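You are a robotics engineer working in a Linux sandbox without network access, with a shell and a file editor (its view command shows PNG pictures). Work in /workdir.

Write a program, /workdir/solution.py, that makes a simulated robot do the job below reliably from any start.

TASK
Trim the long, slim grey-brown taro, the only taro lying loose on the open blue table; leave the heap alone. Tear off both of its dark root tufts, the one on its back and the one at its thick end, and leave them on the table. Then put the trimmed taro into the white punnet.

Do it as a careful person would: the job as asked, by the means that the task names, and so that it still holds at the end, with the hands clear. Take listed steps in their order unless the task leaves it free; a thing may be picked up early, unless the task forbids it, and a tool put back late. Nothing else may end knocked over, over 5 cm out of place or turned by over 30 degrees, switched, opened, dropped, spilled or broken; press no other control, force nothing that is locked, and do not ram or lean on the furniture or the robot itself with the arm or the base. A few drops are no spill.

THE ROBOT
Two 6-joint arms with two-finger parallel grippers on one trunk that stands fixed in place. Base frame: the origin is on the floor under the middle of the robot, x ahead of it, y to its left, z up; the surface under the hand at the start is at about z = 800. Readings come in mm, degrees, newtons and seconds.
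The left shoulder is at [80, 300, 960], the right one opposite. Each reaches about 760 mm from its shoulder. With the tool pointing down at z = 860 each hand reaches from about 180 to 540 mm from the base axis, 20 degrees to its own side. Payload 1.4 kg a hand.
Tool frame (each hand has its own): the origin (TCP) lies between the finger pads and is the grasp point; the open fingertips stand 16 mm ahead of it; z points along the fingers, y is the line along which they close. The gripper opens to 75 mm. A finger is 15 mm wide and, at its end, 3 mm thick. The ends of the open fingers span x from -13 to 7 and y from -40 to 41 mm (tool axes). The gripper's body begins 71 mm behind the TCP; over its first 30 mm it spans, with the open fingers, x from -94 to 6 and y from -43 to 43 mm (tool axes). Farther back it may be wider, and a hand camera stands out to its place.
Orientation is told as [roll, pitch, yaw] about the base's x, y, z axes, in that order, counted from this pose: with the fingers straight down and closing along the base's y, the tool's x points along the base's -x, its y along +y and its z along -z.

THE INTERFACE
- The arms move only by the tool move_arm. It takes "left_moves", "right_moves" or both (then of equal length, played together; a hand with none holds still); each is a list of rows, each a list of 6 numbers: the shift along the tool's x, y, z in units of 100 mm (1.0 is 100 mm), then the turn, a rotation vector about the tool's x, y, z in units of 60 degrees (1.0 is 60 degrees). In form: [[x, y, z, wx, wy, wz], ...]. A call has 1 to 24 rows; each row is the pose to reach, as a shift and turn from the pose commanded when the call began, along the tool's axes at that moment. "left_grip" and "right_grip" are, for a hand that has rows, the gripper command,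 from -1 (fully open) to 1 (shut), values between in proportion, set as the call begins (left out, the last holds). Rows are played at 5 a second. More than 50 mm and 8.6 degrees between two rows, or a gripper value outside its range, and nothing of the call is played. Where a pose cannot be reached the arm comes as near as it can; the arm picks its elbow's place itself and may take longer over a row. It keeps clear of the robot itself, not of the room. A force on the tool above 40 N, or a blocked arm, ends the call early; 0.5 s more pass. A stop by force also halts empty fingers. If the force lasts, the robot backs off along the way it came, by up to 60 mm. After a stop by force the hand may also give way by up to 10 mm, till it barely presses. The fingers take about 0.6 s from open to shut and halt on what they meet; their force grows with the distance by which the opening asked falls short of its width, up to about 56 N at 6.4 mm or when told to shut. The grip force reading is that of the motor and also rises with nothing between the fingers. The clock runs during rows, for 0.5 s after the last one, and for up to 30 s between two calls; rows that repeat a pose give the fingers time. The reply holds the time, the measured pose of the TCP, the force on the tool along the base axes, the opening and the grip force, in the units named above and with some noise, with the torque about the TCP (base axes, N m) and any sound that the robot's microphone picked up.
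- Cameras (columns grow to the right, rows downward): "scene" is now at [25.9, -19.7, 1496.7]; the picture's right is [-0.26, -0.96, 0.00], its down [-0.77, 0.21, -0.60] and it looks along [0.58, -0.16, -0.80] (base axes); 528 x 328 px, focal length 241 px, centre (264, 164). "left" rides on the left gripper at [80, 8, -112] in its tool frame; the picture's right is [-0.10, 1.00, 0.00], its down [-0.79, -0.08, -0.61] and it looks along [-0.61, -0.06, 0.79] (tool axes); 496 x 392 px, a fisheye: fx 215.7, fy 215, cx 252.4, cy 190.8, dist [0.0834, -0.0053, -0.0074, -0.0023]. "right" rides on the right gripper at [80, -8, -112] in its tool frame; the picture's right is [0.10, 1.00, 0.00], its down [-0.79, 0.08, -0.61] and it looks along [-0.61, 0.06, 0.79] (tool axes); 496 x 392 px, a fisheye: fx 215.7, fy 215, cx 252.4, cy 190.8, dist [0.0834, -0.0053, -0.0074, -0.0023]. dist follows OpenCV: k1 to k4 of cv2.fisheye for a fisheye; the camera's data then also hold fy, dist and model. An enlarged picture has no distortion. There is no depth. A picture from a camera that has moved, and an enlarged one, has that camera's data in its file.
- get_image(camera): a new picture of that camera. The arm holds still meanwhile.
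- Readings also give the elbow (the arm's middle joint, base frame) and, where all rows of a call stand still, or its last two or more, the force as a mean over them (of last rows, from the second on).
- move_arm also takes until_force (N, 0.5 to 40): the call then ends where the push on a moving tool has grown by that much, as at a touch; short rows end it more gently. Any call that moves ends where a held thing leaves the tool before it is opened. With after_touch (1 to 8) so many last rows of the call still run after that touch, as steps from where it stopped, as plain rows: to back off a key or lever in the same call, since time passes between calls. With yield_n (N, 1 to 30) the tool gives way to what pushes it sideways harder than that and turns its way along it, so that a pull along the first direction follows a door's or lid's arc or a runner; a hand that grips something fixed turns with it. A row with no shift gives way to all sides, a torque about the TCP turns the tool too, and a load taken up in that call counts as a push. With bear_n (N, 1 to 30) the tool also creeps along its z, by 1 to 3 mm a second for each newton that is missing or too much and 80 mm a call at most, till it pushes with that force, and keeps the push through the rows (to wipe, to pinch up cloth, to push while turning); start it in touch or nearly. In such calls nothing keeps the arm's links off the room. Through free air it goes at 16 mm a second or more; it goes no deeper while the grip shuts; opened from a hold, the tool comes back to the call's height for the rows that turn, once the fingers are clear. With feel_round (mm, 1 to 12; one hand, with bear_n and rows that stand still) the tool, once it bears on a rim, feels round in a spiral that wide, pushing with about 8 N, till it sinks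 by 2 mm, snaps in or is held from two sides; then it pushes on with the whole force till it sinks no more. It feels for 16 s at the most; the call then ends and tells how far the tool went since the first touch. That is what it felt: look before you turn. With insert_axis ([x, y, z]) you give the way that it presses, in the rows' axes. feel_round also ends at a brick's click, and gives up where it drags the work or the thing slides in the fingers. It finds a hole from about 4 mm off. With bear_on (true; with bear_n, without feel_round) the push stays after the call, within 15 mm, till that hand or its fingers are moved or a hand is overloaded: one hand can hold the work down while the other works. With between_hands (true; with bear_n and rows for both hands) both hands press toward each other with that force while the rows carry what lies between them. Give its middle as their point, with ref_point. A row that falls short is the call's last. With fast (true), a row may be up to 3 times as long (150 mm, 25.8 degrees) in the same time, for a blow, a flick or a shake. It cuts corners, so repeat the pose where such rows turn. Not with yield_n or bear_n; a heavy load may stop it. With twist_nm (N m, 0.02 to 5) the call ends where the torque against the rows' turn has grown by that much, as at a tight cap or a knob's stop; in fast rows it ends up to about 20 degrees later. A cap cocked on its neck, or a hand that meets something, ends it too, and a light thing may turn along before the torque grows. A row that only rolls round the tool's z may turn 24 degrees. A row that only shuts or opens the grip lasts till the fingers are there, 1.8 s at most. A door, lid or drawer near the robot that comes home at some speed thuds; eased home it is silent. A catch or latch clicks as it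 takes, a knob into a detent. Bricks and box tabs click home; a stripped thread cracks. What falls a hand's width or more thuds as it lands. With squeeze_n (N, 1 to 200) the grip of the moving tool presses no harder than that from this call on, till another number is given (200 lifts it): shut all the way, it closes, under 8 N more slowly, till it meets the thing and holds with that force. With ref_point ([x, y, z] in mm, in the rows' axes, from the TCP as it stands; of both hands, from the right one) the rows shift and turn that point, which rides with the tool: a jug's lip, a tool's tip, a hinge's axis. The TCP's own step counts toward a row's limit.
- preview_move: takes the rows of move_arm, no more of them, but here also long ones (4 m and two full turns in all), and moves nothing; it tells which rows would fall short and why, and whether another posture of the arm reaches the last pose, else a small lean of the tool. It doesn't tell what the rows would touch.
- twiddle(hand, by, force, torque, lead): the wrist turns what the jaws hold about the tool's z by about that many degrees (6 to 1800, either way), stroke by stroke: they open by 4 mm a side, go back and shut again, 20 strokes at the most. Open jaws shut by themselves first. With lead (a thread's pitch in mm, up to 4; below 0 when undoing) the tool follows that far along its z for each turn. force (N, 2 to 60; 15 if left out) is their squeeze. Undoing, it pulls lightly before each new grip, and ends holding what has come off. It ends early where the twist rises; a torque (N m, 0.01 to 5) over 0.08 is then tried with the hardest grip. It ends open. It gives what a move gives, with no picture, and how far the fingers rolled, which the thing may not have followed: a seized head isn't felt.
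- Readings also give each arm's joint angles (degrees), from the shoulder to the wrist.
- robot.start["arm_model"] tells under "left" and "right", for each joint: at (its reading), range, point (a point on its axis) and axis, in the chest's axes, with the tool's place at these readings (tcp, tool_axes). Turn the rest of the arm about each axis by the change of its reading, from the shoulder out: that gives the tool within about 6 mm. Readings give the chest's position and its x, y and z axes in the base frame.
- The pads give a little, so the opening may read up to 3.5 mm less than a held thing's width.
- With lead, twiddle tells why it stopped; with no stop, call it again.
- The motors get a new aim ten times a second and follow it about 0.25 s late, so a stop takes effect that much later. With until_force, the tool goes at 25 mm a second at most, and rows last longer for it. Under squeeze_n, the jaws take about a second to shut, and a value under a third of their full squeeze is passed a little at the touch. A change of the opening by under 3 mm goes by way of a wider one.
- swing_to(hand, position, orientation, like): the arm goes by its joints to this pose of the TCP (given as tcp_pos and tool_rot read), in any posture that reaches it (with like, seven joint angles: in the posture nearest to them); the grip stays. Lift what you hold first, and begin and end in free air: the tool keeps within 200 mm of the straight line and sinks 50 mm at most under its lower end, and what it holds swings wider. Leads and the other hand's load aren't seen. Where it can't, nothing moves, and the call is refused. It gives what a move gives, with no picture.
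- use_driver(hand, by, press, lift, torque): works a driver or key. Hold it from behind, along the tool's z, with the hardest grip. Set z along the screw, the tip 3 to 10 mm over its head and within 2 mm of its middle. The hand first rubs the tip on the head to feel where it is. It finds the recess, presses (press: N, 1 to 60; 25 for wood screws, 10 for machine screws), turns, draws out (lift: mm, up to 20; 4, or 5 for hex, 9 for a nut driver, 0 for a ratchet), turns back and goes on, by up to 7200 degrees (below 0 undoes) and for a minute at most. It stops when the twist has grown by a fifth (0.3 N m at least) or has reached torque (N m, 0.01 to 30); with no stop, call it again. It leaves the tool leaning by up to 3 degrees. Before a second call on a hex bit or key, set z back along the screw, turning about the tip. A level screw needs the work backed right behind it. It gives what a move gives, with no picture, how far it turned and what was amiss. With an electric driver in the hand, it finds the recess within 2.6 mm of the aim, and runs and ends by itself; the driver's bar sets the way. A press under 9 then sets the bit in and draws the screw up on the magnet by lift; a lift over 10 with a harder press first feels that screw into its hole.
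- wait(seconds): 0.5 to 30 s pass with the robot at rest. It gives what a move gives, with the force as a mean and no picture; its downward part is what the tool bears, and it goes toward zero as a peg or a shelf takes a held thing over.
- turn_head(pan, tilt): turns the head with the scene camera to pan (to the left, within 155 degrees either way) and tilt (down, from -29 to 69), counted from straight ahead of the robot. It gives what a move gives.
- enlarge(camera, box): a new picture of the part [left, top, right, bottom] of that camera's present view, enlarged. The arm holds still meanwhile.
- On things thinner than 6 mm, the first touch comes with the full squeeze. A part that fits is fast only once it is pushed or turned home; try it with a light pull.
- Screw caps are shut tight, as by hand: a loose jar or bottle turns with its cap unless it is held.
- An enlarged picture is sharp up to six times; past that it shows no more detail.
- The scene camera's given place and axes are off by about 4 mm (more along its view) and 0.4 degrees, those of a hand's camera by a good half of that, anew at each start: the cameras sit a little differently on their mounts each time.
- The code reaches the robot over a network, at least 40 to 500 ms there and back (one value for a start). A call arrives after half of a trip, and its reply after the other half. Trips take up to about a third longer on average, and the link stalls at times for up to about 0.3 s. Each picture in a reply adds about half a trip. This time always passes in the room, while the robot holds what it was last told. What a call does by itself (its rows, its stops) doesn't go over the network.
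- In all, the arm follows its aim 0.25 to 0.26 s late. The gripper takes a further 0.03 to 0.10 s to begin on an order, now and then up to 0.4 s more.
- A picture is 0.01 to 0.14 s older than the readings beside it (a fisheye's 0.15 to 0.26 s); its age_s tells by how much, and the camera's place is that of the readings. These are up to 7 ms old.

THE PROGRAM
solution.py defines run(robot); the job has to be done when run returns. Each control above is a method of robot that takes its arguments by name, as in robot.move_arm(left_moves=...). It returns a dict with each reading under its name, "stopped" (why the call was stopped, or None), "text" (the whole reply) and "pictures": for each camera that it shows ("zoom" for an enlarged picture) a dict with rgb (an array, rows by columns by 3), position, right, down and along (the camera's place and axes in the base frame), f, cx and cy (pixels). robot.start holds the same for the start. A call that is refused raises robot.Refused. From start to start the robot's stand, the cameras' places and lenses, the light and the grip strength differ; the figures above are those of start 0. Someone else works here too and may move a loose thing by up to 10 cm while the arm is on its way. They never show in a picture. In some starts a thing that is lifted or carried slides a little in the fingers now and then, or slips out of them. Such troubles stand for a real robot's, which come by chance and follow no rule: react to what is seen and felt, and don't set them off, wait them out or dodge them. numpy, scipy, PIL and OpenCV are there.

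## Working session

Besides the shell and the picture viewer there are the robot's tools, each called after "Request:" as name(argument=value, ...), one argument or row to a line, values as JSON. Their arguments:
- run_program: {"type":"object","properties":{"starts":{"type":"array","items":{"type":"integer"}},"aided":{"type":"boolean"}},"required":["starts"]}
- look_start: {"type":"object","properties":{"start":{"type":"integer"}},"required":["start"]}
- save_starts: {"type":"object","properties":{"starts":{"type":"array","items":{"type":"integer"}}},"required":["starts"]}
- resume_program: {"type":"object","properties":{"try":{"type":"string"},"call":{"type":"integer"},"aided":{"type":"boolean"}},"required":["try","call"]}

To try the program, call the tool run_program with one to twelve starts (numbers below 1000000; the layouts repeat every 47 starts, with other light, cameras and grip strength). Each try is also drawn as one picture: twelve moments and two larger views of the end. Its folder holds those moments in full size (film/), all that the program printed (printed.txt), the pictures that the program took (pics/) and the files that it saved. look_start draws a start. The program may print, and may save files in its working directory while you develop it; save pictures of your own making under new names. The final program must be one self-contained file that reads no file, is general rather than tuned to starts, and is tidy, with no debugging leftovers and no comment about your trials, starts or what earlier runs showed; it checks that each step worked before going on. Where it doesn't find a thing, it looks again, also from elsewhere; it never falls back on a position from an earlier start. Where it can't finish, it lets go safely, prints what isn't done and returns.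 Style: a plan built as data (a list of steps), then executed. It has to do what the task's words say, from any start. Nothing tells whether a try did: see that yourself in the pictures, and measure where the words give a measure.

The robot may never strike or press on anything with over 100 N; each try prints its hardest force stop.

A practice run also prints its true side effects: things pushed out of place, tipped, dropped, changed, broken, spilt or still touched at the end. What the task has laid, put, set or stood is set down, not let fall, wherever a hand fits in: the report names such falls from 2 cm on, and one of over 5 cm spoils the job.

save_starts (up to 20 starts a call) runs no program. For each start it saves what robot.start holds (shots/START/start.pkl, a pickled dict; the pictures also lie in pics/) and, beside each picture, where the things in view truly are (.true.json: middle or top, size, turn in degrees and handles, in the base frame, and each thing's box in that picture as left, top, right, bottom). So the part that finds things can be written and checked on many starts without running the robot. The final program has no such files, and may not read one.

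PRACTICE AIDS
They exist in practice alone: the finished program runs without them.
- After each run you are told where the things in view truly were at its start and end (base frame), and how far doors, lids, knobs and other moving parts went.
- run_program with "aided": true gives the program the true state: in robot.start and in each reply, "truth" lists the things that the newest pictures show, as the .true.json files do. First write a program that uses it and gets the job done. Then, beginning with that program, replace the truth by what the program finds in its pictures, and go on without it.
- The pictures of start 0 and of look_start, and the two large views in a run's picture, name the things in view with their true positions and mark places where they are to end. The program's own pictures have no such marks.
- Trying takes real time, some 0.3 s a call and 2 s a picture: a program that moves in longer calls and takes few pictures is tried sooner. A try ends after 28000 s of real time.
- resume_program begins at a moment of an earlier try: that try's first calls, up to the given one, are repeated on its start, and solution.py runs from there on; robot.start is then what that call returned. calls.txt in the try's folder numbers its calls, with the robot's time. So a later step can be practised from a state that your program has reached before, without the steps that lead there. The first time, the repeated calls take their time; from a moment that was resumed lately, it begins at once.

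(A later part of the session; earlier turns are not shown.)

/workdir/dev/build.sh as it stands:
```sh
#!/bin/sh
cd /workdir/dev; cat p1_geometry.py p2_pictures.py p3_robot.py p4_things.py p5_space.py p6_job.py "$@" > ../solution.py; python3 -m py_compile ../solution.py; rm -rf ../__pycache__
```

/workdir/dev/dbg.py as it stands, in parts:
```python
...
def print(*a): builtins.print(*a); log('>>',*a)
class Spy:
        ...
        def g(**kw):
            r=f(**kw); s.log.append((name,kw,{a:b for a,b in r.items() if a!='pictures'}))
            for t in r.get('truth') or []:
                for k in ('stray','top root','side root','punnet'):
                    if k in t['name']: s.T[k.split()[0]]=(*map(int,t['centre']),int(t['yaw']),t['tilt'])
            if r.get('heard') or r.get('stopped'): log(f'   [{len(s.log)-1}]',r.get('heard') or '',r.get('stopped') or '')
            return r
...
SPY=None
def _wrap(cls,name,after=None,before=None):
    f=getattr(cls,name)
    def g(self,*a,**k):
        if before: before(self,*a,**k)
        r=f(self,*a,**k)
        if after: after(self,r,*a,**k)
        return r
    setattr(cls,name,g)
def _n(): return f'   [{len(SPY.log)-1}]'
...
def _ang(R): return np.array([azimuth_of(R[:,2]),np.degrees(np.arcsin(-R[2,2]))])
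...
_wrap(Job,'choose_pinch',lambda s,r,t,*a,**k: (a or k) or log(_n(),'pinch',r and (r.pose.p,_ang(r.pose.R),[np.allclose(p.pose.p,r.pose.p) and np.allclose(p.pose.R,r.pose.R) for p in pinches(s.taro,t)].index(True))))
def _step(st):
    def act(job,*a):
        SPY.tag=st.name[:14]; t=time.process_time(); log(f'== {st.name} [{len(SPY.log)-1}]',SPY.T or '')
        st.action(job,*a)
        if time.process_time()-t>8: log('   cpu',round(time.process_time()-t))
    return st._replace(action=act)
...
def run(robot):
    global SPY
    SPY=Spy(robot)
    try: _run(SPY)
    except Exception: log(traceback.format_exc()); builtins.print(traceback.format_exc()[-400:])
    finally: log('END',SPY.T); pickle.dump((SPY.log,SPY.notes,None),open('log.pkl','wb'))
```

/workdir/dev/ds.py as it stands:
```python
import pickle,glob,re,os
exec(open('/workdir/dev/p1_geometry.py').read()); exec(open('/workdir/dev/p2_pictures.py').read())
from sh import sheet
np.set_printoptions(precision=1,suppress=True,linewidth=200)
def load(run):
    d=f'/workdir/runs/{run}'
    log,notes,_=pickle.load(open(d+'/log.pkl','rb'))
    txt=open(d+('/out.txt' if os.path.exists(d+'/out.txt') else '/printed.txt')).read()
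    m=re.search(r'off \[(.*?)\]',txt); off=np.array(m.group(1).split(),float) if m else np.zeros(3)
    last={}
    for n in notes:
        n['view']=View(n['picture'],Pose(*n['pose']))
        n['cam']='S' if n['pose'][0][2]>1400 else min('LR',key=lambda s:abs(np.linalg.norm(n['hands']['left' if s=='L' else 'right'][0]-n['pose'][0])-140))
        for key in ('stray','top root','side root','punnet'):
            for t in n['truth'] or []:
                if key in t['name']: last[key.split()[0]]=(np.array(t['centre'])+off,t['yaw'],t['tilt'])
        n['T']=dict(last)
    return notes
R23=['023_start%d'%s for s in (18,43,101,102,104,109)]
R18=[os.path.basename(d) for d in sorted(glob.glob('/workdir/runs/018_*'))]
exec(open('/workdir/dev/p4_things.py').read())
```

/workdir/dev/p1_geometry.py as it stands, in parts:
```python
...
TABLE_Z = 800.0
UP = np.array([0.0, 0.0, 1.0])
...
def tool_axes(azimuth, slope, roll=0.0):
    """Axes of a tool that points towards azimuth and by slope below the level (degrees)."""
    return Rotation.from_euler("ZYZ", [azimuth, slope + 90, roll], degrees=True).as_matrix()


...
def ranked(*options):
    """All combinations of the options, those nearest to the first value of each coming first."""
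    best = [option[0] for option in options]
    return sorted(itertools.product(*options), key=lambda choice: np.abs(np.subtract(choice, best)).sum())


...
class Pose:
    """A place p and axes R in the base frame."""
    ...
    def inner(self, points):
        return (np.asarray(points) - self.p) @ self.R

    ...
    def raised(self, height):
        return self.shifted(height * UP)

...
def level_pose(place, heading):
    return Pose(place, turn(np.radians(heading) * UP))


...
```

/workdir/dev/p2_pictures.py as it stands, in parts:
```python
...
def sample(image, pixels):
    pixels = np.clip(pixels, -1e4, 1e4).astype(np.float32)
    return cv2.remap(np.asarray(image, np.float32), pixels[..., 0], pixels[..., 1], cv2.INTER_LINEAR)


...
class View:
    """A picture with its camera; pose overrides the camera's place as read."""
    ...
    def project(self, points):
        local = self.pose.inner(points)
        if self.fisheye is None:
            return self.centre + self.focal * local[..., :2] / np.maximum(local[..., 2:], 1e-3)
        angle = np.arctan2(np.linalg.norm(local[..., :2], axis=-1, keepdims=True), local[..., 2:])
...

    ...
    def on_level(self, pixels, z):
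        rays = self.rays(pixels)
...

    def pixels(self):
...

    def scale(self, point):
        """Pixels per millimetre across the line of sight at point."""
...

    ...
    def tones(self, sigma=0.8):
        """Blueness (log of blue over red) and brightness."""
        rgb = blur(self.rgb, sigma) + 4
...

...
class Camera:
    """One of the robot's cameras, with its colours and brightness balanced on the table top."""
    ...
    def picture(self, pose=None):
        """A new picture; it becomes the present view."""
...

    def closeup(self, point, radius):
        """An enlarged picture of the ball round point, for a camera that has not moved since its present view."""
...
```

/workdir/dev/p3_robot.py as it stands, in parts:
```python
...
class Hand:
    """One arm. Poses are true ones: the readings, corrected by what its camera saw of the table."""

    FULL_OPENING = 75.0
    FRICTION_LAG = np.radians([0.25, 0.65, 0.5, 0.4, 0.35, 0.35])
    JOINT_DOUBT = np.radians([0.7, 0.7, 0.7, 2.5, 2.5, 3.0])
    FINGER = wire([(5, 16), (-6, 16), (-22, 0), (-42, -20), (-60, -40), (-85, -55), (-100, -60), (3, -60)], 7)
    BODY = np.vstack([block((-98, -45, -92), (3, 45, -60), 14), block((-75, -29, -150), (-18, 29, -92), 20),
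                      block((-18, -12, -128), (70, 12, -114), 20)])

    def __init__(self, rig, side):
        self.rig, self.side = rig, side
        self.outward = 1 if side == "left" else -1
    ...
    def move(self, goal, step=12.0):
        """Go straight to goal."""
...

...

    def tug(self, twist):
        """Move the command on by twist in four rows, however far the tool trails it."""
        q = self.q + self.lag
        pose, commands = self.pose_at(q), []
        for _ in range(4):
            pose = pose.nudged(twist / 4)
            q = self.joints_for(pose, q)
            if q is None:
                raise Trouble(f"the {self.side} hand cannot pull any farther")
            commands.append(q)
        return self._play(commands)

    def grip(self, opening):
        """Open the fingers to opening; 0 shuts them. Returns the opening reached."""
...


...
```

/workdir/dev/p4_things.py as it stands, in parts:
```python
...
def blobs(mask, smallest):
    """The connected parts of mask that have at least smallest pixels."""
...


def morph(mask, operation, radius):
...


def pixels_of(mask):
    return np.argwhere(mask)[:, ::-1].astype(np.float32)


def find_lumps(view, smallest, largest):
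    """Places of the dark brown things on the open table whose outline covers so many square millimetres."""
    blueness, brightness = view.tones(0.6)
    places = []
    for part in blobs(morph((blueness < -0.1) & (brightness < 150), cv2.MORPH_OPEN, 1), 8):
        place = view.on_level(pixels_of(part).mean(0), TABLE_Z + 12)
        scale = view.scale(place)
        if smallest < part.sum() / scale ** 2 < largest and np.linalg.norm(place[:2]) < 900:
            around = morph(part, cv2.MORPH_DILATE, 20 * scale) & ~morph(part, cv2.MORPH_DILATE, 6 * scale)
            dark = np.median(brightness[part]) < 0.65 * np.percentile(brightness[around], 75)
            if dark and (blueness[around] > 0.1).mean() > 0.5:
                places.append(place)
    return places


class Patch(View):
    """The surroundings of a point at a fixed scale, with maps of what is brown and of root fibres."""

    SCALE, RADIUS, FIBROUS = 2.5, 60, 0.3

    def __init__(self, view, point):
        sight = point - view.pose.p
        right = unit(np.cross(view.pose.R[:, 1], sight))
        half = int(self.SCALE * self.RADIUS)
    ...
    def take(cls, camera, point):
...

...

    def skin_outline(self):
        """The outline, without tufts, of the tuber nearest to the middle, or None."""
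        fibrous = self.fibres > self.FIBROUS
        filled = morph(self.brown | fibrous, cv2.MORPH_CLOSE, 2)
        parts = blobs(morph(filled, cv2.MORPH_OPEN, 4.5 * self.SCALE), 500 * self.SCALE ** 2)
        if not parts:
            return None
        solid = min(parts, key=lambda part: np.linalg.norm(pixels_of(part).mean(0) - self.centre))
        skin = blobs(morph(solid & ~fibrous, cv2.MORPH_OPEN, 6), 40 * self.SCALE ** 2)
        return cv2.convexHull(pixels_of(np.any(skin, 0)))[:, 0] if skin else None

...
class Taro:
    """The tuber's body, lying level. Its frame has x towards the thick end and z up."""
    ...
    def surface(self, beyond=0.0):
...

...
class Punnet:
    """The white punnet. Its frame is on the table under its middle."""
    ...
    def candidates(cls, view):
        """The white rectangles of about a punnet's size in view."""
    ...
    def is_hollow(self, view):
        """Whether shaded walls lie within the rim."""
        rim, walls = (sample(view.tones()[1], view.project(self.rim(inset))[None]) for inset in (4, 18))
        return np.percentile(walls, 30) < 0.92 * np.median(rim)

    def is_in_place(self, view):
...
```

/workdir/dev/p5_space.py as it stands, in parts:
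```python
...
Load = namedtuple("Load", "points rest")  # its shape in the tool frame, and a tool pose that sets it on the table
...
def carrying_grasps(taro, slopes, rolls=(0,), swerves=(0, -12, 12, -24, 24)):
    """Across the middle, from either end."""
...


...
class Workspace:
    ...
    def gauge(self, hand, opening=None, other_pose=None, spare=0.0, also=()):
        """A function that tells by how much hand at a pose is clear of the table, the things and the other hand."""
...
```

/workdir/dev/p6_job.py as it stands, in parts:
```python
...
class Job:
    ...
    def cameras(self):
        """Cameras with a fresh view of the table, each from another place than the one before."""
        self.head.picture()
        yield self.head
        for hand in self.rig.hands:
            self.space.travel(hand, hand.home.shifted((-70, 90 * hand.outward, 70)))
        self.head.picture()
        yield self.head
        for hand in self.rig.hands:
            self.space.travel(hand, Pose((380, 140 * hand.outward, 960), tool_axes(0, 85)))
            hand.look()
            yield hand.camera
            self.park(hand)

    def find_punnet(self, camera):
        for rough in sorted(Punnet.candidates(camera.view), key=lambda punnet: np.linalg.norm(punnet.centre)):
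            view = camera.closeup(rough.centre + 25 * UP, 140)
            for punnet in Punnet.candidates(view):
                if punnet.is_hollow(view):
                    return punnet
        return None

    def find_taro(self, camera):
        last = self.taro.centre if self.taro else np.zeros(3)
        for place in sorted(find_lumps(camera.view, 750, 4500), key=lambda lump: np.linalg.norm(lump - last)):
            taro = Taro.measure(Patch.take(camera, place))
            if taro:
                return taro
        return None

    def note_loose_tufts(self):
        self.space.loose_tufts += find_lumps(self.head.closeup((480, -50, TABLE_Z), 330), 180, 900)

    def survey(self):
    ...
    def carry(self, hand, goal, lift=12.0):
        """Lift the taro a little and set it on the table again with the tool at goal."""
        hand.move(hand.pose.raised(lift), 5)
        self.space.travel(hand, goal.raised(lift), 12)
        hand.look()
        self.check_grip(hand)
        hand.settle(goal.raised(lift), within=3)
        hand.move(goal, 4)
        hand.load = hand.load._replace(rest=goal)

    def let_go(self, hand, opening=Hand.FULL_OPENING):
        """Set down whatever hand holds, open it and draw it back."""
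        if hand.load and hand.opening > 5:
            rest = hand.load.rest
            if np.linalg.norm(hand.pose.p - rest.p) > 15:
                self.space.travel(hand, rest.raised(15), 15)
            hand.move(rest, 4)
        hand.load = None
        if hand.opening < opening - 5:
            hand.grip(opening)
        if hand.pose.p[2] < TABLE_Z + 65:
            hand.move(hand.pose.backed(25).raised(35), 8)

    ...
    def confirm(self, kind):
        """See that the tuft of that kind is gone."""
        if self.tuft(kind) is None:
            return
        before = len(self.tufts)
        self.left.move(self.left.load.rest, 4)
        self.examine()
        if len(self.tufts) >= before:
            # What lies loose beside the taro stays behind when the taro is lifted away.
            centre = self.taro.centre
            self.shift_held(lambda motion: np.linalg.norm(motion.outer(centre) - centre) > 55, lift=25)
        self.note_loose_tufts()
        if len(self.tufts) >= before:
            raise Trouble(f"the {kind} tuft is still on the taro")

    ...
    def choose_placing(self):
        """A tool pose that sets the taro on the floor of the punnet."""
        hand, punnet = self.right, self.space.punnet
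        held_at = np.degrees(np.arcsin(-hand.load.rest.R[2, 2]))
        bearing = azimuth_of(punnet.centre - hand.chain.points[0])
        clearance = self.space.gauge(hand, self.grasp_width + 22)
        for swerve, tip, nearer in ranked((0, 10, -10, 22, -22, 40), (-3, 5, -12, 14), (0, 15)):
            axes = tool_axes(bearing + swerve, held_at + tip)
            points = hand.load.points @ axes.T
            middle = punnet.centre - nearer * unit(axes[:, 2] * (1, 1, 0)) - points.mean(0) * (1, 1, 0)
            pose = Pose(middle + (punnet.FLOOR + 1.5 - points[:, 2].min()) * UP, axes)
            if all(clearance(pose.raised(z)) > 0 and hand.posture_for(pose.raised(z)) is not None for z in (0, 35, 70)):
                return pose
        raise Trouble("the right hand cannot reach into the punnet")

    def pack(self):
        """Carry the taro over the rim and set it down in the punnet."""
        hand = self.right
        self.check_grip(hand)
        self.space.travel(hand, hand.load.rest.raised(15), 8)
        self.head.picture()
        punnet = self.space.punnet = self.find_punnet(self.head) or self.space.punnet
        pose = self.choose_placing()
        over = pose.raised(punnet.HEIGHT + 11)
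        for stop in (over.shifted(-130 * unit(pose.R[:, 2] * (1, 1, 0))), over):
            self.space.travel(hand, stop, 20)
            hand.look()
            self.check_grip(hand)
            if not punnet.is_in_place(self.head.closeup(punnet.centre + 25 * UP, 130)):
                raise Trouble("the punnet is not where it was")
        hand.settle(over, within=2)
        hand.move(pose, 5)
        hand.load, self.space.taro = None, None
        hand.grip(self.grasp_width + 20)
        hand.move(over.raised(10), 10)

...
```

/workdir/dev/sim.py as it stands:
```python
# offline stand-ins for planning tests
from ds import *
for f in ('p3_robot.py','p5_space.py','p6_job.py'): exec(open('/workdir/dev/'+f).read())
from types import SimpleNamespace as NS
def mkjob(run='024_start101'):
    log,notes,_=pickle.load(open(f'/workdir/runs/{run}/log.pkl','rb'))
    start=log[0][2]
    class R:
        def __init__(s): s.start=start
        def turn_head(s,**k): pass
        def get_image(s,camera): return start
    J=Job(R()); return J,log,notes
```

View /tmp/m.png

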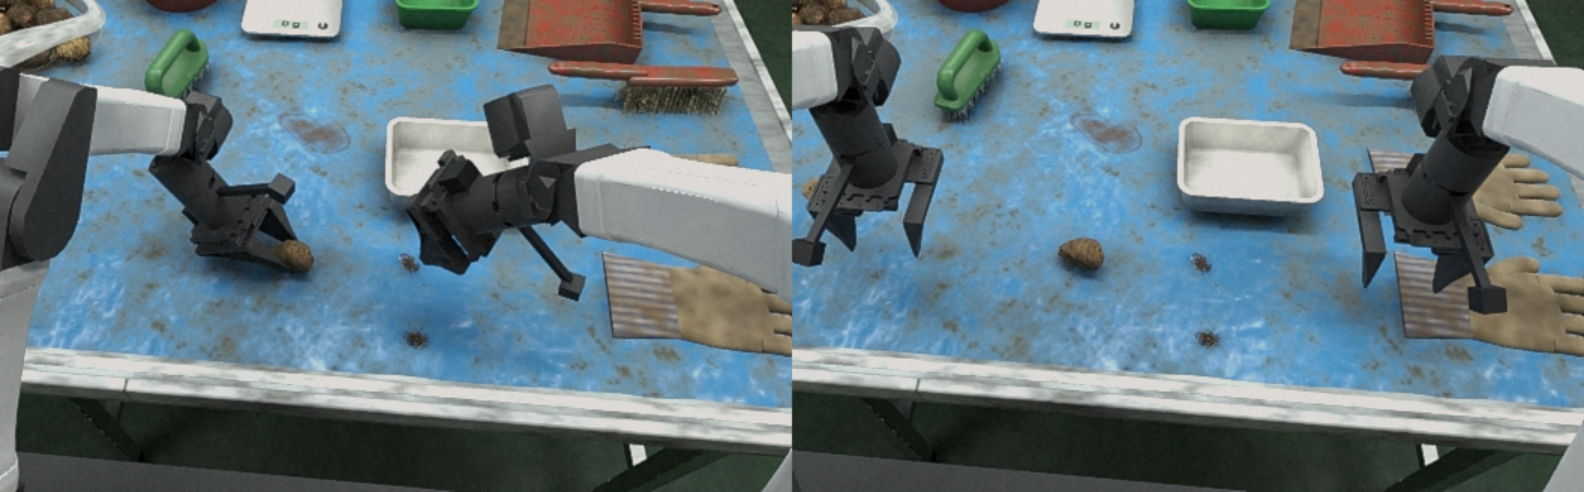

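```bash
cd /workdir/dev; cat > e11.py <<'E'
from sim import *
J,log,notes=mkjob()
h=J.right
n=[n for n in notes if n['call']==121][0]; v=View(n['picture'],Pose(*n['pose']))
print([(p.centre,p.halves,p.is_hollow(v)) for p in Punnet.candidates(v)], n['tag'])
n=[n for n in notes if n['tag'].startswith('survey')][0]; v=View(n['picture'],Pose(*n['pose'])); P=J.space.punnet=Punnet.candidates(v)[0]
T=Taro(level_pose((437,72,819.5),-106),60,19.5); g=next(carrying_grasps(T,(45,)))
h.load=Load(g.inner(T.surface()),g); J.grasp_width=36.6
try: p=J.choose_placing(); print(p.p)
except Trouble as e: print(e)
pose=Pose((585,-130,828),tool_axes(18,42)); cl=J.space.gauge(h,58); print([cl(pose.raised(z)) for z in (0,35,70)])
cv2.imwrite('/tmp/m.png',np.hstack([n['picture']['rgb'][...,::-1] for n in notes if n['call'] in (121,146)]))
for n in notes:
    if n['call'] in (9,56,97,132):
        v=View(n['picture'],Pose(*n['pose'])); b,br=v.tones(1.5); sc=v.scale(np.array([450,0,800.]))
        rel=br/cv2.medianBlur(br.astype(np.uint8),41)
        out=[]
        for part in blobs((rel<0.8)&(b<0.35),8):
            pl=v.on_level(pixels_of(part).mean(0),808)
            around = morph(part, cv2.MORPH_DILATE, 20 * sc) & ~morph(part, cv2.MORPH_DILATE, 6 * sc)
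            if part.sum()/sc**2<1500 and (b[around]>0.1).mean()>0.6: out.append((*map(int,pl[:2]),int(part.sum()/sc**2),round(float(rel[part].min()),2)))
        print(n['call'],out)
E
python3 e11.py
```

```text
[(array([942.6, 120.2, 800. ]), array([106.1,  80.1]), np.True_)] put the taro i s
[ 591.9 -139.3  827.4]
[np.float64(-5.698867459333855), np.float64(19.41727623776124), np.float64(33.79104146501869)]
9 [(954, 372, 530, 0.47), (960, 298, 408, 0.49), (1014, -185, 58, 0.74), (965, -538, 176, 0.7), (882, 115, 766, 0.38), (755, 268, 585, 0.56), (737, 328, 660, 0.47), (779, -414, 255, 0.64), (686, 309, 805, 0.43), (644, 386, 70, 0.71), (680, 85, 55, 0.78), (662, 56, 365, 0.74), (634, -37, 31, 0.78), (593, -39, 58, 0.73), (518, 466, 263, 0.72), (521, 350, 212, 0.61), (551, -76, 243, 0.7), (549, -124, 35, 0.75), (532, -206, 903, 0.46), (526, -150, 204, 0.28), (515, -363, 212, 0.63), (434, 254, 58, 0.77), (416, 414, 35, 0.56), (368, -343, 188, 0.76)]
56 [(957, 339, 1005, 0.45), (1015, -184, 43, 0.76), (964, -540, 235, 0.69), (882, 113, 774, 0.38), (678, 88, 51, 0.78), (664, 53, 334, 0.75), (636, -37, 31, 0.78), (606, -329, 279, 0.73), (572, 125, 1406, 0.21), (592, -38, 58, 0.72), (492, 214, 133, 0.61), (526, -147, 176, 0.49), (434, 255, 121, 0.74), (349, -257, 1210, 0.24), (341, -88, 310, 0.43)]
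97 [(957, 338, 958, 0.46), (1014, -184, 47, 0.75), (964, -542, 251, 0.7), (882, 114, 758, 0.38), (680, 86, 74, 0.78), (663, 56, 396, 0.74), (625, 212, 145, 0.49), (636, -36, 39, 0.77), (593, -38, 62, 0.72), (498, 217, 51, 0.72), (450, -273, 1446, 0.25), (434, 256, 145, 0.73), (446, -78, 235, 0.49), (369, -343, 279, 0.73), (341, -88, 294, 0.41)]
132 [(957, 340, 994, 0.47), (1014, -184, 47, 0.74), (967, -531, 110, 0.69), (962, -554, 70, 0.75), (882, 113, 746, 0.39), (757, 267, 609, 0.57), (727, 432, 499, 0.33), (762, -394, 47, 0.7), (680, 85, 74, 0.78), (632, 387, 102, 0.68), (662, 56, 389, 0.75), (635, -37, 43, 0.78), (593, -38, 62, 0.73), (507, 464, 282, 0.63), (538, -164, 1395, 0.48), (511, 353, 216, 0.59), (524, -150, 168, 0.28), (540, -497, 66, 0.74), (514, -352, 251, 0.56), (434, 255, 55, 0.77), (447, -78, 255, 0.49), (341, -87, 381, 0.44), (368, -340, 180, 0.75)]
```

```bash
cd /workdir/dev; python3 - <<'E'
s=open('p4_things.py').read()
a=s.index('def find_lumps'); b=s.index('class Patch')
s=s[:a]+'''def find_lumps(view, bluest, smallest, largest):
    """Places of the dark things on the open table whose outline covers so many square millimetres."""
    blueness, brightness = view.tones(0.9)
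    places = []
    for part in blobs((blueness < bluest) & (brightness < 115), 8):
        place = view.on_level(pixels_of(part).mean(0), TABLE_Z + 12)
        scale = view.scale(place)
        if smallest < part.sum() / scale ** 2 < largest and np.linalg.norm(place[:2]) < 850:
            around = morph(part, cv2.MORPH_DILATE, 20 * scale) & ~morph(part, cv2.MORPH_DILATE, 6 * scale)
            dark = np.percentile(brightness[part], 35) < 0.6 * np.percentile(brightness[around], 75)
            if dark and (blueness[around] > 0.1).mean() > 0.55:
                places.append(place)
    return places


'''+s[b:]
s=s.replace('''        """Whether shaded walls lie within the rim."""
        rim, walls = (sample(view.tones()[1], view.project(self.rim(inset))[None]) for inset in (4, 18))
        return np.percentile(walls, 30) < 0.92 * np.median(rim)
''','''        """Whether a shaded wall shows within the far half of the rim."""
        away = (self.centre - view.pose.p) * (1, 1, 0)
        rim, wall = (np.median(sample(view.tones()[1], view.project(ring[(ring - self.centre) @ away > 0])[None]))
                     for ring in (self.rim(4), self.rim(20)))
        return wall < 0.92 * rim
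''')
open('p4_things.py','w').write(s)
s=open('p6_job.py').read()
s=s.replace('''        for rough in sorted(Punnet.candidates(camera.view), key=lambda punnet: np.linalg.norm(punnet.centre)):
            view = camera.closeup(rough.centre + 25 * UP, 140)
            for punnet in Punnet.candidates(view):
                if punnet.is_hollow(view):
                    return punnet
''','''        for rough in Punnet.candidates(camera.view):
            if np.linalg.norm(rough.centre - self.right.chain.points[0]) < Hand.REACH + 60:
                view = camera.closeup(rough.centre + 25 * UP, 140)
                for punnet in Punnet.candidates(view):
                    if punnet.is_hollow(view) and np.linalg.norm(punnet.centre - rough.centre) < 40:
                        return punnet
''')
s=s.replace("find_lumps(camera.view, 750, 4500)","find_lumps(camera.view, -0.1, 700, 4500)")
s=s.replace('''        self.space.loose_tufts += find_lumps(self.head.closeup((480, -50, TABLE_Z), 330), 180, 900)
''','''        """Add the tufts that the head sees lying on the table to those known."""
        for place in find_lumps(self.head.closeup((480, 0, TABLE_Z), 330), 0.3, 90, 900):
            others = [known for known in self.space.loose_tufts if np.linalg.norm(known - place) > 35]
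            if len(others) < len(self.space.loose_tufts) or Patch.take(self.head, place).has_fibres():
                self.space.loose_tufts = others + [place]
''')
s=s.replace('''        self.head.picture()
        punnet = self.space.punnet = self.find_punnet(self.head) or self.space.punnet
        pose = self.choose_placing()
''','''        punnet, pose = self.space.punnet, self.choose_placing()
''')
s=s.replace('''        clearance = self.space.gauge(hand, self.grasp_width + 22)
        for swerve, tip, nearer in ranked((0, 10, -10, 22, -22, 40), (-3, 5, -12, 14), (0, 15)):''','''        clearance = self.space.gauge(hand, self.grasp_width + 18, spare=-3)
        for swerve, tip, farther in ranked((-8, 2, -18, 14, -30, 30), (0, 5, -5, 12, -12), (10, 0, 20, -10)):''')
s=s.replace("punnet.centre - nearer * unit","punnet.centre + farther * unit").replace("hand.grip(self.grasp_width + 20)","hand.grip(self.grasp_width + 18)")
s=s.replace('''        hand.move(goal, 4)
        hand.load = hand''','''        hand.lower(goal)
        hand.load = hand''').replace("            hand.move(rest, 4)","            hand.lower(rest)").replace("self.left.move(self.left.load.rest, 4)","self.left.lower(self.left.load.rest)").replace("        hand.move(pose, 5)\n        hand.load, self","        hand.lower(pose)\n        hand.load, self")
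open('p6_job.py','w').write(s)
s=open('p3_robot.py').read()
s=s.replace("    FULL_OPENING = 75.0\n","    FULL_OPENING, REACH = 75.0, 760.0\n")
s=s.replace('''    def tug(self''','''    def lower(self, goal):
        """Ease a load down to goal without pressing on if it comes to rest earlier."""
        for _ in range(3):
            if self.pose.p[2] < goal.p[2] + 2:
                return
            self.move(goal, 4)

    def tug(self''')
open('p3_robot.py','w').write(s)
s=open('p4_things.py').read()
s=s.replace('''    def skin_outline(self):''','''    def has_fibres(self):
        """Whether a tuft lies at the middle."""
        return self.fibres[np.linalg.norm(self.pixels() - self.centre, axis=-1) < 12 * self.SCALE].max() > self.FIBROUS

    def skin_outline(self):''')
open('p4_things.py','w').write(s)
s=open('dbg.py').read()
s=s.replace("def _step(st):","""MOVES=[]
_wrap(Hand,'_play',lambda s,r,c,**k: MOVES[-1].update(q1=s.q,stopped=r),lambda s,c,**k: MOVES.append(dict(side=s.side,call=len(SPY.log),q0=s.q,lag0=s.lag,cmd=np.array(c),load=s.load is not None,grip=bool(k),bias=s.bias)))
_wrap(Job,'choose_placing',lambda s,r: log(_n(),'placing',r.p,_ang(r.R),s.space.punnet.centre))
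def _step(st):""").replace("SPY.notes,None","SPY.notes,MOVES")
open('dbg.py','w').write(s)
E
cat > e12.py <<'E'
from sim import *
import json
from PIL import Image
class Fake:
    def __init__(s,pic): s.pic=pic
    def get_image(s,camera): return {'pictures':{camera:s.pic}}
def pic(path):
    d=json.load(open(path+'.json')); d['rgb']=np.array(Image.open(path+'.png').convert('RGB')); return d
cnt=[]
for s in range(50):
    f=sorted(glob.glob(f'/workdir/shots/{s}/pics/*scene.png'))[0][:-4]
    v=Camera(Fake(pic(f)),'scene').view
    T=json.load(open(f+'.true.json')); T=T if isinstance(T,list) else T['things']
    c=np.array([t for t in T if 'stray' in t['name']][0]['centre'])
    cnt.append([int(np.linalg.norm(p-c)) for p in find_lumps(v,-0.1,700,4500)])
print(cnt)
J,log,notes=mkjob()
for n in notes:
    v=View(n['picture'],Pose(*n['pose']))
    if n['call'] in (9,56,97,132): print(n['call'],find_lumps(v,0.3,90,900))
    if n['call'] in (121,6,7): print(n['call'],[(p.centre,p.is_hollow(v)) for p in Punnet.candidates(v)])
for run in R23+R18:
    N=load(run); v=N[1]['view']; P=Punnet.candidates(v)[0]; v2=N[-1]['view']; L=find_lumps(v2,0.3,90,900)
    print(int(P.is_hollow(v)),[round(Patch(v2,p).fibres[120:180,120:180].max(),2) for p in L],end='; ')
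E
python3 e12.py | sed 's/np.float32//g'
```

```text
[[11], [10], [9], [7], [9], [10], [13], [9], [15], [9], [10], [5], [15], [9], [6], [7], [9], [8], [12], [18], [11], [10], [10], [5], [9], [18], [12], [8], [11, 601], [11], [5], [10], [11], [9, 595], [12], [9], [19], [19], [14], [12], [9], [15], [586, 12], [8], [598, 11], [5], [7], [5], [6], [7]]
6 [(array([ 594.3, -138.6,  800. ]), np.True_)]
7 []
9 [array([ 552.3, -134.5,  812. ]), array([ 521.9, -149.3,  812. ]), array([ 510.3, -208.4,  812. ])]
56 [array([340.2, -87.6, 812. ])]
97 [array([444.8, -77.8, 812. ]), array([339.7, -87.9, 812. ])]
121 [(array([942.6, 120.2, 800. ]), np.False_)]
132 [array([ 551.6, -124.4,  812. ]), array([ 520.2, -149.8,  812. ]), array([ 510.1, -209.1,  812. ]), array([445.2, -77.8, 812. ]), array([339.5, -87.5, 812. ])]
1 [(0.0), (0.0), (0.0), (0.51), (0.69)]; 1 [(0.0), (0.34), (0.46)]; 1 [(0.0), (0.0), (0.0), (0.53), (0.52)]; 1 [(0.0), (0.02), (0.0), (0.64), (0.63)]; 1 [(0.0), (0.6), (0.73)]; 1 [(0.0), (0.0), (0.0), (0.65), (0.68)]; 1 [(0.0), (0.4), (0.56)]; 1 [(0.0), (0.0), (0.0), (0.45)]; 1 []; 1 [(0.0), (0.0), (0.0), (0.0), (0.02), (0.5)]; 1 [(0.68)]; 1 [(0.0), (0.0), (0.55), (0.63)]; 1 [(0.0), (0.49)]; 1 [(0.0), (0.0), (0.0), (0.39), (0.49)]; 1 [(0.63)]; 1 [(0.0), (0.0), (0.04), (0.57)]; 1 [(0.0), (0.59), (0.67)]; 1 [(0.0), (0.0), (0.42), (0.46)]; 
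```

```bash
cd /workdir/dev; python3 - <<'E'
s=open('p4_things.py').read()
s=s.replace("def find_lumps(view, bluest, smallest, largest):","def find_lumps(view, bluest, smallest, largest, bare_around):")
s=s.replace("(blueness[around] > 0.1).mean() > 0.55","(blueness[around] > 0.1).mean() > bare_around")
s=s.replace("self.fibres[np.linalg.norm(self.pixels() - self.centre, axis=-1) < 12 * self.SCALE].max() > self.FIBROUS",
"self.fibres[np.linalg.norm(self.pixels() - self.centre, axis=-1) < 12 * self.SCALE].max() > 0.2")
open('p4_things.py','w').write(s)
s=open('p6_job.py').read()
s=s.replace("0.3, 90, 900)","0.25, 80, 900, 0.85)").replace("-0.1, 700, 4500)","-0.1, 700, 4500, 0.55)")
open('p6_job.py','w').write(s)
E
sed -i 's/0.3,90,900)/0.25,80,900,0.85)/g; s/-0.1,700,4500)/-0.1,700,4500,0.55)/' e12.py; python3 e12.py | sed 's/np.float32//g' | tail -8; ./build.sh dbg.py
```

```text
6 [(array([ 594.3, -138.6,  800. ]), np.True_)]
7 []
9 []
56 [array([496.7, 226.4, 812. ]), array([339.9, -87.5, 812. ])]
97 [array([444.2, -78.2, 812. ]), array([339.6, -87.9, 812. ])]
121 [(array([942.6, 120.2, 800. ]), np.False_)]
132 [array([444.9, -78. , 812. ]), array([339.8, -87.3, 812. ])]
1 [(0.0), (0.0), (0.0), (0.5), (0.69)]; 1 [(0.0), (0.0), (0.33), (0.45)]; 1 [(0.0), (0.0), (0.53), (0.53)]; 1 [(0.02), (0.0), (0.0), (0.65), (0.66)]; 1 [(0.0), (0.59), (0.73)]; 1 [(0.0), (0.0), (0.0), (0.65), (0.67)]; 1 [(0.0), (0.0), (0.0), (0.41), (0.58)]; 1 [(0.0), (0.0), (0.44)]; 1 []; 1 [(0.0), (0.0), (0.0), (0.02), (0.48)]; 1 []; 1 [(0.0), (0.0), (0.0), (0.56), (0.63)]; 1 [(0.0), (0.0), (0.0), (0.5)]; 1 [(0.0), (0.0), (0.0), (0.39), (0.49)]; 1 [(0.61)]; 1 [(0.0), (0.0), (0.0), (0.04), (0.59)]; 1 [(0.0), (0.0), (0.6), (0.67)]; 1 [(0.0), (0.0), (0.0), (0.0), (0.42), (0.47)]; 
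```

Request:
run_program(
  starts=[110,111,112,113,114,115],
  aided=true,
)

```text
start 110: the program ran to its end; ended at 88 s after 79 calls; force stops 0; side effects: long taro is still touched; picture: runs/025_start110/film.png
truly, at the start (base frame, mm): slim grey stray taro middle [557.0, 126.0, 817.0], turned -90.0 degrees; punnet middle [685.0, -80.0, 827.0], turned -90.0 degrees; right work glove middle [520.0, -396.0, 804.0], turned -94.0 degrees; top root tuft middle [558.0, 124.0, 845.0], turned -90.0 degrees; side root tuft middle [569.0, 91.0, 823.0], turned -90.0 degrees; mud cake middle [623.0, 513.0, 804.0], turned -80.0 degrees; left work glove middle [704.0, -395.0, 804.0], turned -87.0 degrees; mud cake middle [517.0, 644.0, 805.0], turned -105.0 degrees; scrubbing brush middle [847.0, 341.0, 842.0], turned -15.0 degrees
truly, at the end (base frame, mm): slim grey stray taro middle [547.0, 110.0, 827.0], turned -104.0 degrees; punnet middle [685.0, -80.0, 827.0], turned -90.0 degrees; side root tuft middle [550.0, 73.0, 833.0], turned -104.0 degrees; top root tuft middle [456.0, -30.0, 807.0], turned -83.0 degrees; scrubbing brush middle [847.0, 341.0, 842.0], turned -15.0 degrees; right work glove middle [520.0, -396.0, 804.0], turned -94.0 degrees; mud cake middle [623.0, 513.0, 804.0], turned -80.0 degrees; left work glove middle [704.0, -395.0, 804.0], turned -87.0 degrees; kitchen scale tare button middle [994.0, 125.0, 819.0], slid to -0.0 (shut 0.0, open 2.0)
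truly, parts that move: kitchen scale tare button slides from 0 (shut) to 2 (open) mm: -0 at the start, -0 to -0 on the way, -0 at the end
Could not tear off the end tuft: the right hand cannot reach [555.  42. 850.].
Could not survey the table: the right hand cannot reach [537. -15. 906.].
Could not survey the table: the right hand cannot reach [541. -13. 905.].
Could not survey the table: the right hand cannot reach [541. -13. 905.].
Could not survey the table: the right hand cannot reach [541. -13. 905.].
Could not survey the table: the right hand cannot reach [541. -13. 905.].
Could not survey the table: the right hand cannot reach [541. -13. 905.].
Could not survey the table: the right hand cannot reach [541. -13. 905.].
Could not survey the table: the right hand cannot reach [541. -13. 905.].
Could not survey the table: the right hand cannot reach [541. -13. 905.].
Could not survey the table: the right hand cannot reach [541. -13. 905.].

start 111: the program ran to its end; ended at 141 s after 134 calls; force stops 0; side effects: none; picture: runs/025_start111/film.png
truly, at the start (base frame, mm): slim grey stray taro middle [507.0, 76.0, 817.0], turned -90.0 degrees; punnet middle [635.0, -130.0, 827.0], turned -90.0 degrees; right work glove middle [470.0, -446.0, 804.0], turned -94.0 degrees; top root tuft middle [508.0, 74.0, 845.0], turned -90.0 degrees; mud cake middle [573.0, 463.0, 804.0], turned -80.0 degrees; side root tuft middle [519.0, 41.0, 823.0], turned -90.0 degrees; left work glove middle [654.0, -445.0, 804.0], turned -87.0 degrees; mud cake middle [467.0, 594.0, 805.0], turned -105.0 degrees; scrubbing brush middle [797.0, 291.0, 842.0], turned -15.0 degrees
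truly, at the end (base frame, mm): slim grey stray taro middle [649.0, -130.0, 821.0], turned -169.0 degrees; punnet middle [635.0, -130.0, 827.0], turned -90.0 degrees; right work glove middle [470.0, -446.0, 804.0], turned -94.0 degrees; top root tuft middle [391.0, -83.0, 807.0], turned -109.0 degrees; side root tuft middle [479.0, -71.0, 806.0], turned 119.0 degrees; mud cake middle [573.0, 463.0, 804.0], turned -80.0 degrees; left work glove middle [654.0, -445.0, 804.0], turned -87.0 degrees; mud cake middle [467.0, 594.0, 805.0], turned -105.0 degrees; scrubbing brush middle [797.0, 291.0, 842.0], turned -15.0 degrees; hand brush middle [820.0, -410.0, 839.0], turned -86.0 degrees
truly, parts that move: kitchen scale tare button slides from 0 (shut) to 2 (open) mm: -0 at the start, -0 to -0 on the way, -0 at the end
The trimmed taro is in the punnet; tufts seen on the table: 2 of 2.

start 112: the program ran to its end; ended at 171 s after 147 calls; force stops 0; side effects: none; picture: runs/025_start112/film.png
truly, at the start (base frame, mm): slim grey stray taro middle [507.0, 126.0, 817.0], turned -90.0 degrees; punnet middle [635.0, -80.0, 827.0], turned -90.0 degrees; right work glove middle [470.0, -396.0, 804.0], turned -94.0 degrees; top root tuft middle [508.0, 124.0, 845.0], turned -90.0 degrees; side root tuft middle [519.0, 91.0, 823.0], turned -90.0 degrees; left work glove middle [654.0, -395.0, 804.0], turned -87.0 degrees; mud cake middle [573.0, 513.0, 804.0], turned -80.0 degrees; mud cake middle [467.0, 644.0, 805.0], turned -105.0 degrees; scrubbing brush middle [797.0, 341.0, 842.0], turned -15.0 degrees; hand brush middle [820.0, -360.0, 839.0], turned -86.0 degrees
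truly, at the end (base frame, mm): slim grey stray taro middle [649.0, -77.0, 821.0], turned -164.0 degrees; punnet middle [635.0, -80.0, 827.0], turned -90.0 degrees; right work glove middle [470.0, -396.0, 804.0], turned -94.0 degrees; left work glove middle [654.0, -395.0, 804.0], turned -87.0 degrees; top root tuft middle [403.0, -39.0, 807.0], turned -101.0 degrees; mud cake middle [573.0, 513.0, 804.0], turned -80.0 degrees; side root tuft middle [513.0, 2.0, 806.0], turned 106.0 degrees; mud cake middle [467.0, 644.0, 805.0], turned -105.0 degrees; scrubbing brush middle [797.0, 341.0, 842.0], turned -15.0 degrees; hand brush middle [820.0, -360.0, 839.0], turned -86.0 degrees
truly, parts that move: kitchen scale tare button slides from 0 (shut) to 2 (open) mm: -0 at the start, -0 to -0 on the way, -0 at the end
The trimmed taro is in the punnet; tufts seen on the table: 2 of 2.

start 113: the program ran to its end; ended at 172 s after 137 calls; force stops 0; side effects: none; picture: runs/025_start113/film.png
truly, at the start (base frame, mm): slim grey stray taro middle [457.0, 76.0, 817.0], turned -90.0 degrees; punnet middle [585.0, -130.0, 827.0], turned -90.0 degrees; right work glove middle [420.0, -446.0, 804.0], turned -94.0 degrees; mud cake middle [523.0, 463.0, 804.0], turned -80.0 degrees; top root tuft middle [458.0, 74.0, 845.0], turned -90.0 degrees; left work glove middle [604.0, -445.0, 804.0], turned -87.0 degrees; side root tuft middle [469.0, 41.0, 823.0], turned -90.0 degrees; mud cake middle [417.0, 594.0, 805.0], turned -105.0 degrees; scrubbing brush middle [747.0, 291.0, 842.0], turned -15.0 degrees; hand brush middle [770.0, -410.0, 839.0], turned -86.0 degrees; muddy taro middle [804.0, 480.0, 818.0], turned -50.0 degrees
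truly, at the end (base frame, mm): slim grey stray taro middle [597.0, -129.0, 821.0], turned -172.0 degrees; punnet middle [585.0, -130.0, 827.0], turned -90.0 degrees; right work glove middle [420.0, -446.0, 804.0], turned -94.0 degrees; top root tuft middle [380.0, -89.0, 807.0], turned -103.0 degrees; side root tuft middle [483.0, -79.0, 806.0], turned 128.0 degrees; left work glove middle [604.0, -445.0, 804.0], turned -87.0 degrees; mud cake middle [417.0, 594.0, 805.0], turned -105.0 degrees; scrubbing brush middle [747.0, 291.0, 842.0], turned -15.0 degrees; hand brush middle [770.0, -410.0, 839.0], turned -86.0 degrees; muddy taro middle [804.0, 480.0, 818.0], turned -50.0 degrees
truly, parts that move: kitchen scale tare button slides from 0 (shut) to 2 (open) mm: -0 at the start, -0 to -0 on the way, -0 at the end
The trimmed taro is in the punnet; tufts seen on the table: 2 of 2.

start 114: the program ran to its end; ended at 158 s after 147 calls; force stops 0; side effects: none; picture: runs/025_start114/film.png
truly, at the start (base frame, mm): slim grey stray taro middle [507.0, 176.0, 817.0], turned -90.0 degrees; punnet middle [635.0, -30.0, 827.0], turned -90.0 degrees; right work glove middle [470.0, -346.0, 804.0], turned -94.0 degrees; top root tuft middle [508.0, 174.0, 845.0], turned -90.0 degrees; side root tuft middle [519.0, 141.0, 823.0], turned -90.0 degrees; left work glove middle [654.0, -345.0, 804.0], turned -87.0 degrees; mud cake middle [573.0, 563.0, 804.0], turned -80.0 degrees; mud cake middle [467.0, 694.0, 805.0], turned -105.0 degrees; scrubbing brush middle [797.0, 391.0, 842.0], turned -15.0 degrees; hand brush middle [820.0, -310.0, 839.0], turned -86.0 degrees
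truly, at the end (base frame, mm): slim grey stray taro middle [651.0, -26.0, 821.0], turned -165.0 degrees; punnet middle [636.0, -29.0, 827.0], turned -90.0 degrees; right work glove middle [470.0, -346.0, 804.0], turned -94.0 degrees; side root tuft middle [534.0, 146.0, 807.0], turned 81.0 degrees; left work glove middle [654.0, -345.0, 804.0], turned -87.0 degrees; top root tuft middle [418.0, 7.0, 807.0], turned -81.0 degrees; mud cake middle [573.0, 563.0, 804.0], turned -80.0 degrees; mud cake middle [467.0, 694.0, 805.0], turned -105.0 degrees; scrubbing brush middle [797.0, 391.0, 842.0], turned -15.0 degrees; hand brush middle [820.0, -310.0, 839.0], turned -86.0 degrees
truly, parts that move: kitchen scale tare button slides from 0 (shut) to 2 (open) mm: -0 at the start, -0 to -0 on the way, -0 at the end
The trimmed taro is in the punnet; tufts seen on the table: 2 of 2.

start 115: the program ran to its end; ended at 189 s after 145 calls; force stops 0; side effects: none; picture: runs/025_start115/film.png
truly, at the start (base frame, mm): slim grey stray taro middle [457.0, 126.0, 817.0], turned -90.0 degrees; punnet middle [585.0, -80.0, 827.0], turned -90.0 degrees; right work glove middle [420.0, -396.0, 804.0], turned -94.0 degrees; top root tuft middle [458.0, 124.0, 845.0], turned -90.0 degrees; side root tuft middle [469.0, 91.0, 823.0], turned -90.0 degrees; left work glove middle [604.0, -395.0, 804.0], turned -87.0 degrees; mud cake middle [523.0, 513.0, 804.0], turned -80.0 degrees; scrubbing brush middle [747.0, 341.0, 842.0], turned -15.0 degrees; mud cake middle [417.0, 644.0, 805.0], turned -105.0 degrees; hand brush middle [770.0, -360.0, 839.0], turned -86.0 degrees
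truly, at the end (base frame, mm): slim grey stray taro middle [604.0, -73.0, 821.0], turned -165.0 degrees; punnet middle [585.0, -80.0, 827.0], turned -90.0 degrees; right work glove middle [420.0, -396.0, 804.0], turned -94.0 degrees; left work glove middle [604.0, -395.0, 804.0], turned -87.0 degrees; side root tuft middle [438.0, -67.0, 809.0], turned 3.0 degrees; mud cake middle [523.0, 513.0, 804.0], turned -80.0 degrees; top root tuft middle [367.0, -27.0, 807.0], turned -101.0 degrees; scrubbing brush middle [747.0, 341.0, 842.0], turned -15.0 degrees; mud cake middle [417.0, 644.0, 805.0], turned -105.0 degrees; hand brush middle [770.0, -360.0, 839.0], turned -86.0 degrees
truly, parts that move: kitchen scale tare button slides from 0 (shut) to 2 (open) mm: -0 at the start, -0 to -0 on the way, -0 at the end
The trimmed taro is in the punnet; tufts seen on the table: 2 of 2.
```

```bash
cd /workdir; cat > dev/o.sh <<'E'
#!/bin/sh
# o.sh RUN [pattern]: compact log
for d in /workdir/runs/$1; do echo "#### $(basename $d)"; sed -e "s/'punnet': ([^)]*), //; s/array(//g; s/np.float64//g; s/['(),]//g; s/  */ /g" $d/out.txt | grep -E "${2:-.}" | cut -c1-${3:-170}; done
E
chmod +x dev/o.sh; dev/o.sh 025_start110 | head -36; dev/o.sh '025_start11[1-5]' 'pop|grip 0|pinch|carry|FAIL|cpu|placing|grip 45|grip 5|calib False|left the' 110
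```

```text
#### 025_start110
== survey the table [4] {stray: 557 126 817 -90 17 top: 558 124 845 -90 17 side: 569 91 823 -90 17}
 [10] loose []
 [16] left calib True [ 81.3 8.7 -113.7]
 [18] right calib True [ 76.3 -8.1 -111.5]
== hold the taro [18] {stray: 557 126 817 -90 17 top: 558 124 845 -90 17 side: 569 91 823 -90 17}
 [30] left grip 0 -> 35.6 [557.8 133.2 822.6] [-93.6 56.3]
 [33] taro [556.5 124.5 819.1] -94 L [557.3 132.9 822.4] [-93.7 56.2] 35.6 [back [-3.8 -0.9 23.2] end [26.3 12.7 3. ]]
== present the back tuft [33] {stray: 556 126 817 -90 17 top: 557 124 845 -90 17 side: 567 91 822 -90 17}
== tear off the back tuft [33] {stray: 556 126 817 -90 17 top: 557 124 845 -90 17 side: 567 91 822 -90 17}
 [33] pinch [555.1 119.6 847. ] [84.5 27. ] 0
 [34] right grip 40 -> 39.9 [ 400.1 -302.7 887.3] [-175.6 86.7]
 [43] right grip 0 -> 21.8 [556.3 119.1 846.6] [84.3 27.2]
 [44] tug 21.4 [554.3 117.6 848.1] [-6.7 -3.9 -0.9]
 [45] tug 20.8 [554.5 115.3 853.3] [-0.1 1.1 -3.2]
 [46] tug 20.5 [552.7 112.2 858.8] [-9.8 -4.6 -3.5]
 [47] pop 
 [47] tug 20.1 [548.2 112.3 878.3] [-10.5 -4.4 -0.9]
 [53] right grip 45 -> 45.2 [458.1 -18.5 825.5] [60.3 50.1]
== check the back [54] {stray: 554 124 817 -89 17 top: 456 -30 807 -83 0 side: 566 90 822 -89 17}
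 [57] taro [555. 122.9 819.1] -94 L [555.7 131.3 822.5] [-94.5 56.1] 35.6 [end [26.3 13.1 3.2]]
 [59] loose [[460.0 -20.0 810.0]]
== present the end tuft [59] {stray: 554 124 817 -89 17 top: 456 -30 807 -83 0 side: 566 90 822 -89 17}
 [59] carry left [542.8 118. 822.6] [-108.7 56.1]
 [74] taro [546.2 108.3 829.4] -108 L [548.9 116.4 832.8] [-103.4 56.8] 35.3 [end [26.4 12.4 2.3]]
== tear off the end tuft [74] {stray: 547 110 827 -104 16 top: 456 -30 807 -83 0 side: 549 73 833 -104 16}
 [74] pinch [552.8 63. 831.5] [97.1 40. ] 1
 [75] right grip 40 -> 40.3 [449.8 -32.4 880.2] [60.4 50. ]
>> Could not tear off the end tuft: the right hand cannot reach [555. 42. 850.].
== survey the table [77] {stray: 547 110 827 -104 16 top: 456 -30 807 -83 0 side: 549 73 833 -104 16}
 [78] right grip 62 -> 62.0 [532.7 2.9 854.2] [102.2 41.8]
>> Could not survey the table: the right hand cannot reach [537. -15. 906.].
== survey the table [78] {stray: 547 110 827 -104 16 top: 456 -30 807 -83 0 side: 549 73 833 -104 16}
 [79] right grip 75 -> 74.9 [537.6 4.9 853.4] [101.1 41.6]
>> Could not survey the table: the right hand cannot reach [541. -13. 905.].
== survey the table [79] {stray: 547 110 827 -104 16 top: 456 -30 807 -83 0 side: 550 73 833 -104 16}
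#### 025_start111
 [28] left grip 0 -> 35.8 [505.8 76.5 823.1] [-93.5 55.8]
 [31] pinch [503. 62.5 847. ] [83.5 27. ] 0
 [46] pop 
 [46] right grip 0 -> 19.8 [504.5 63.4 848.7] [83.3 26.6]
 [55] right grip 45 -> 44.5 [398.5 -81.5 823. ] [60.1 50.3]
 [60] carry left [482.9 78.5 823.1] [-106.5 55.6]
 [67] pinch [488.9 24.8 822.7] [103. 40.] 0
 [84] pop 
 [84] right grip 0 -> 20.8 [487.2 24.6 822.7] [103.1 40. ]
 [91] right grip 45 -> 44.8 [ 458.5 -100.9 821.4] [60.2 50.5]
 [113] right grip 0 -> 36.7 [479.8 66.9 822.9] [74.2 44.8]
 [114] placing [ 639. -132.7 826.5] [ 8.2 44.8] [ 631.9 -133.8 800. ]
 [124] right grip 55 -> 54.6 [ 637.8 -133.3 824.6] [ 7.9 45. ]
#### 025_start112
 [34] left grip 0 -> 35.5 [499.2 136.9 823.3] [-91.6 56.1]
 [37] pinch [496.8 122.7 847.4] [84.2 27. ] 0
 [46] right grip 0 -> 21.8 [498.7 122.7 848.4] [83.5 26.9]
 [50] pop 
 [56] right grip 45 -> 45.4 [399.2 -21. 823.2] [60.1 50. ]
 [62] carry left [502.6 157.9 823.3] [-103.8 56.9]
 [72] pinch [507.5 105.7 821.9] [91.6 40. ] 5
 [88] pop 
 [88] right grip 0 -> 20.5 [504.6 104.7 816.4] [92.2 40.2]
 [96] right grip 45 -> 44.5 [478.4 -20.7 823. ] [60. 50.1]
 [126] right grip 0 -> 36.8 [500.1 148.6 822.6] [75. 45.]
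 [127] placing [635.2 -73.5 826.7] [13.6 45. ] [628.2 -75.2 800. ]
 [132] right LOOK FAILED [632.1 -75.1 888.1]
 [137] right grip 55 -> 54.7 [631.7 -74.6 821.6] [13.6 45.2]
#### 025_start113
 [27] left grip 0 -> 35.5 [455.6 82.5 823. ] [-93.5 55.7]
 [30] pinch [453.2 68.4 847.3] [83.1 27. ] 0
 [43] right grip 0 -> 21.4 [454.9 68.9 848.1] [82.5 26.9]
 [47] pop 
 [53] right grip 45 -> 45.2 [377.7 -80.6 821.9] [60.3 50.4]
 [58] carry left [422.9 78.3 823. ] [-107.9 55.3]
 [66] pinch [427.1 25.1 822.1] [103.1 40. ] 0
 [85] pop 
 [85] right grip 0 -> 19.9 [426.4 24.3 822. ] [103. 40.]
 [93] right grip 45 -> 44.9 [ 457.9 -101.6 823.1] [60.2 50.2]
 [116] right grip 0 -> 35.9 [407.2 69.1 822.6] [68.8 44.9]
 [117] placing [ 590.3 -127. 826.3] [10.2 44.9] [ 583.3 -128.3 800. ]
 [126] right grip 54 -> 54.2 [ 588.2 -128.2 823.8] [10.2 45. ]
#### 025_start114
 [33] left grip 0 -> 35.5 [504.1 175.7 823.3] [-92.4 56.2]
 [36] pinch [501.7 161.4 847.2] [84. 27.] 0
 [54] pop 
 [54] right grip 0 -> 20.7 [502.3 161.9 847.4] [83.9 26.8]
 [62] right grip 45 -> 44.5 [419.1 0.2 824.5] [60.1 50. ]
 [68] carry left [503.2 199.1 823.3] [-106.2 56.1]
 [75] pinch [503.6 145.6 820.7] [90.3 40. ] 5
 [94] pop 
 [94] right grip 0 -> 0.0 [504.3 140.2 815.6] [90.2 40.8]
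 [101] carry left [463.7 159.6 823.3] [-108.9 55.8]
 [125] right grip 0 -> 36.3 [444.5 151.3 823.3] [65.9 45. ]
 [126] placing [637.3 -32.9 826.3] [16.9 45. ] [630.4 -35. 800. ]
 [131] right LOOK FAILED [636.2 -34.1 888.7]
 [137] right grip 54 -> 54.2 [640.7 -31.3 830.3] [17.1 43.8]
#### 025_start115
 [35] left grip 0 -> 35.4 [462.2 139. 822.6] [-92.6 55.9]
 [38] pinch [459.3 123.7 848.4] [83.3 27. ] 0
 [52] pop 
 [52] right grip 0 -> 19.6 [460.3 124.8 848.8] [82.9 26.8]
 [60] right grip 45 -> 45.3 [377.6 -19.8 822.6] [60.2 50.4]
 [65] carry left [462.5 157.6 822.6] [-105.9 56.1]
 [73] pinch [469.2 103.3 820.3] [93.7 40. ] 5
 [88] pop 
 [88] right grip 0 -> 20.9 [469.1 103. 819.2] [93.7 40. ]
 [96] right grip 45 -> 44.9 [457.8 -41.8 822.7] [60.3 50.5]
 [118] right grip 0 -> 35.4 [447.6 148.7 822.1] [72.2 45.4]
 [119] placing [596.8 -72.6 826.5] [15. 45.4] [589.9 -74.5 800. ]
 [134] right grip 53 -> 53.5 [597.6 -72.3 826.8] [15.1 45.4]
```

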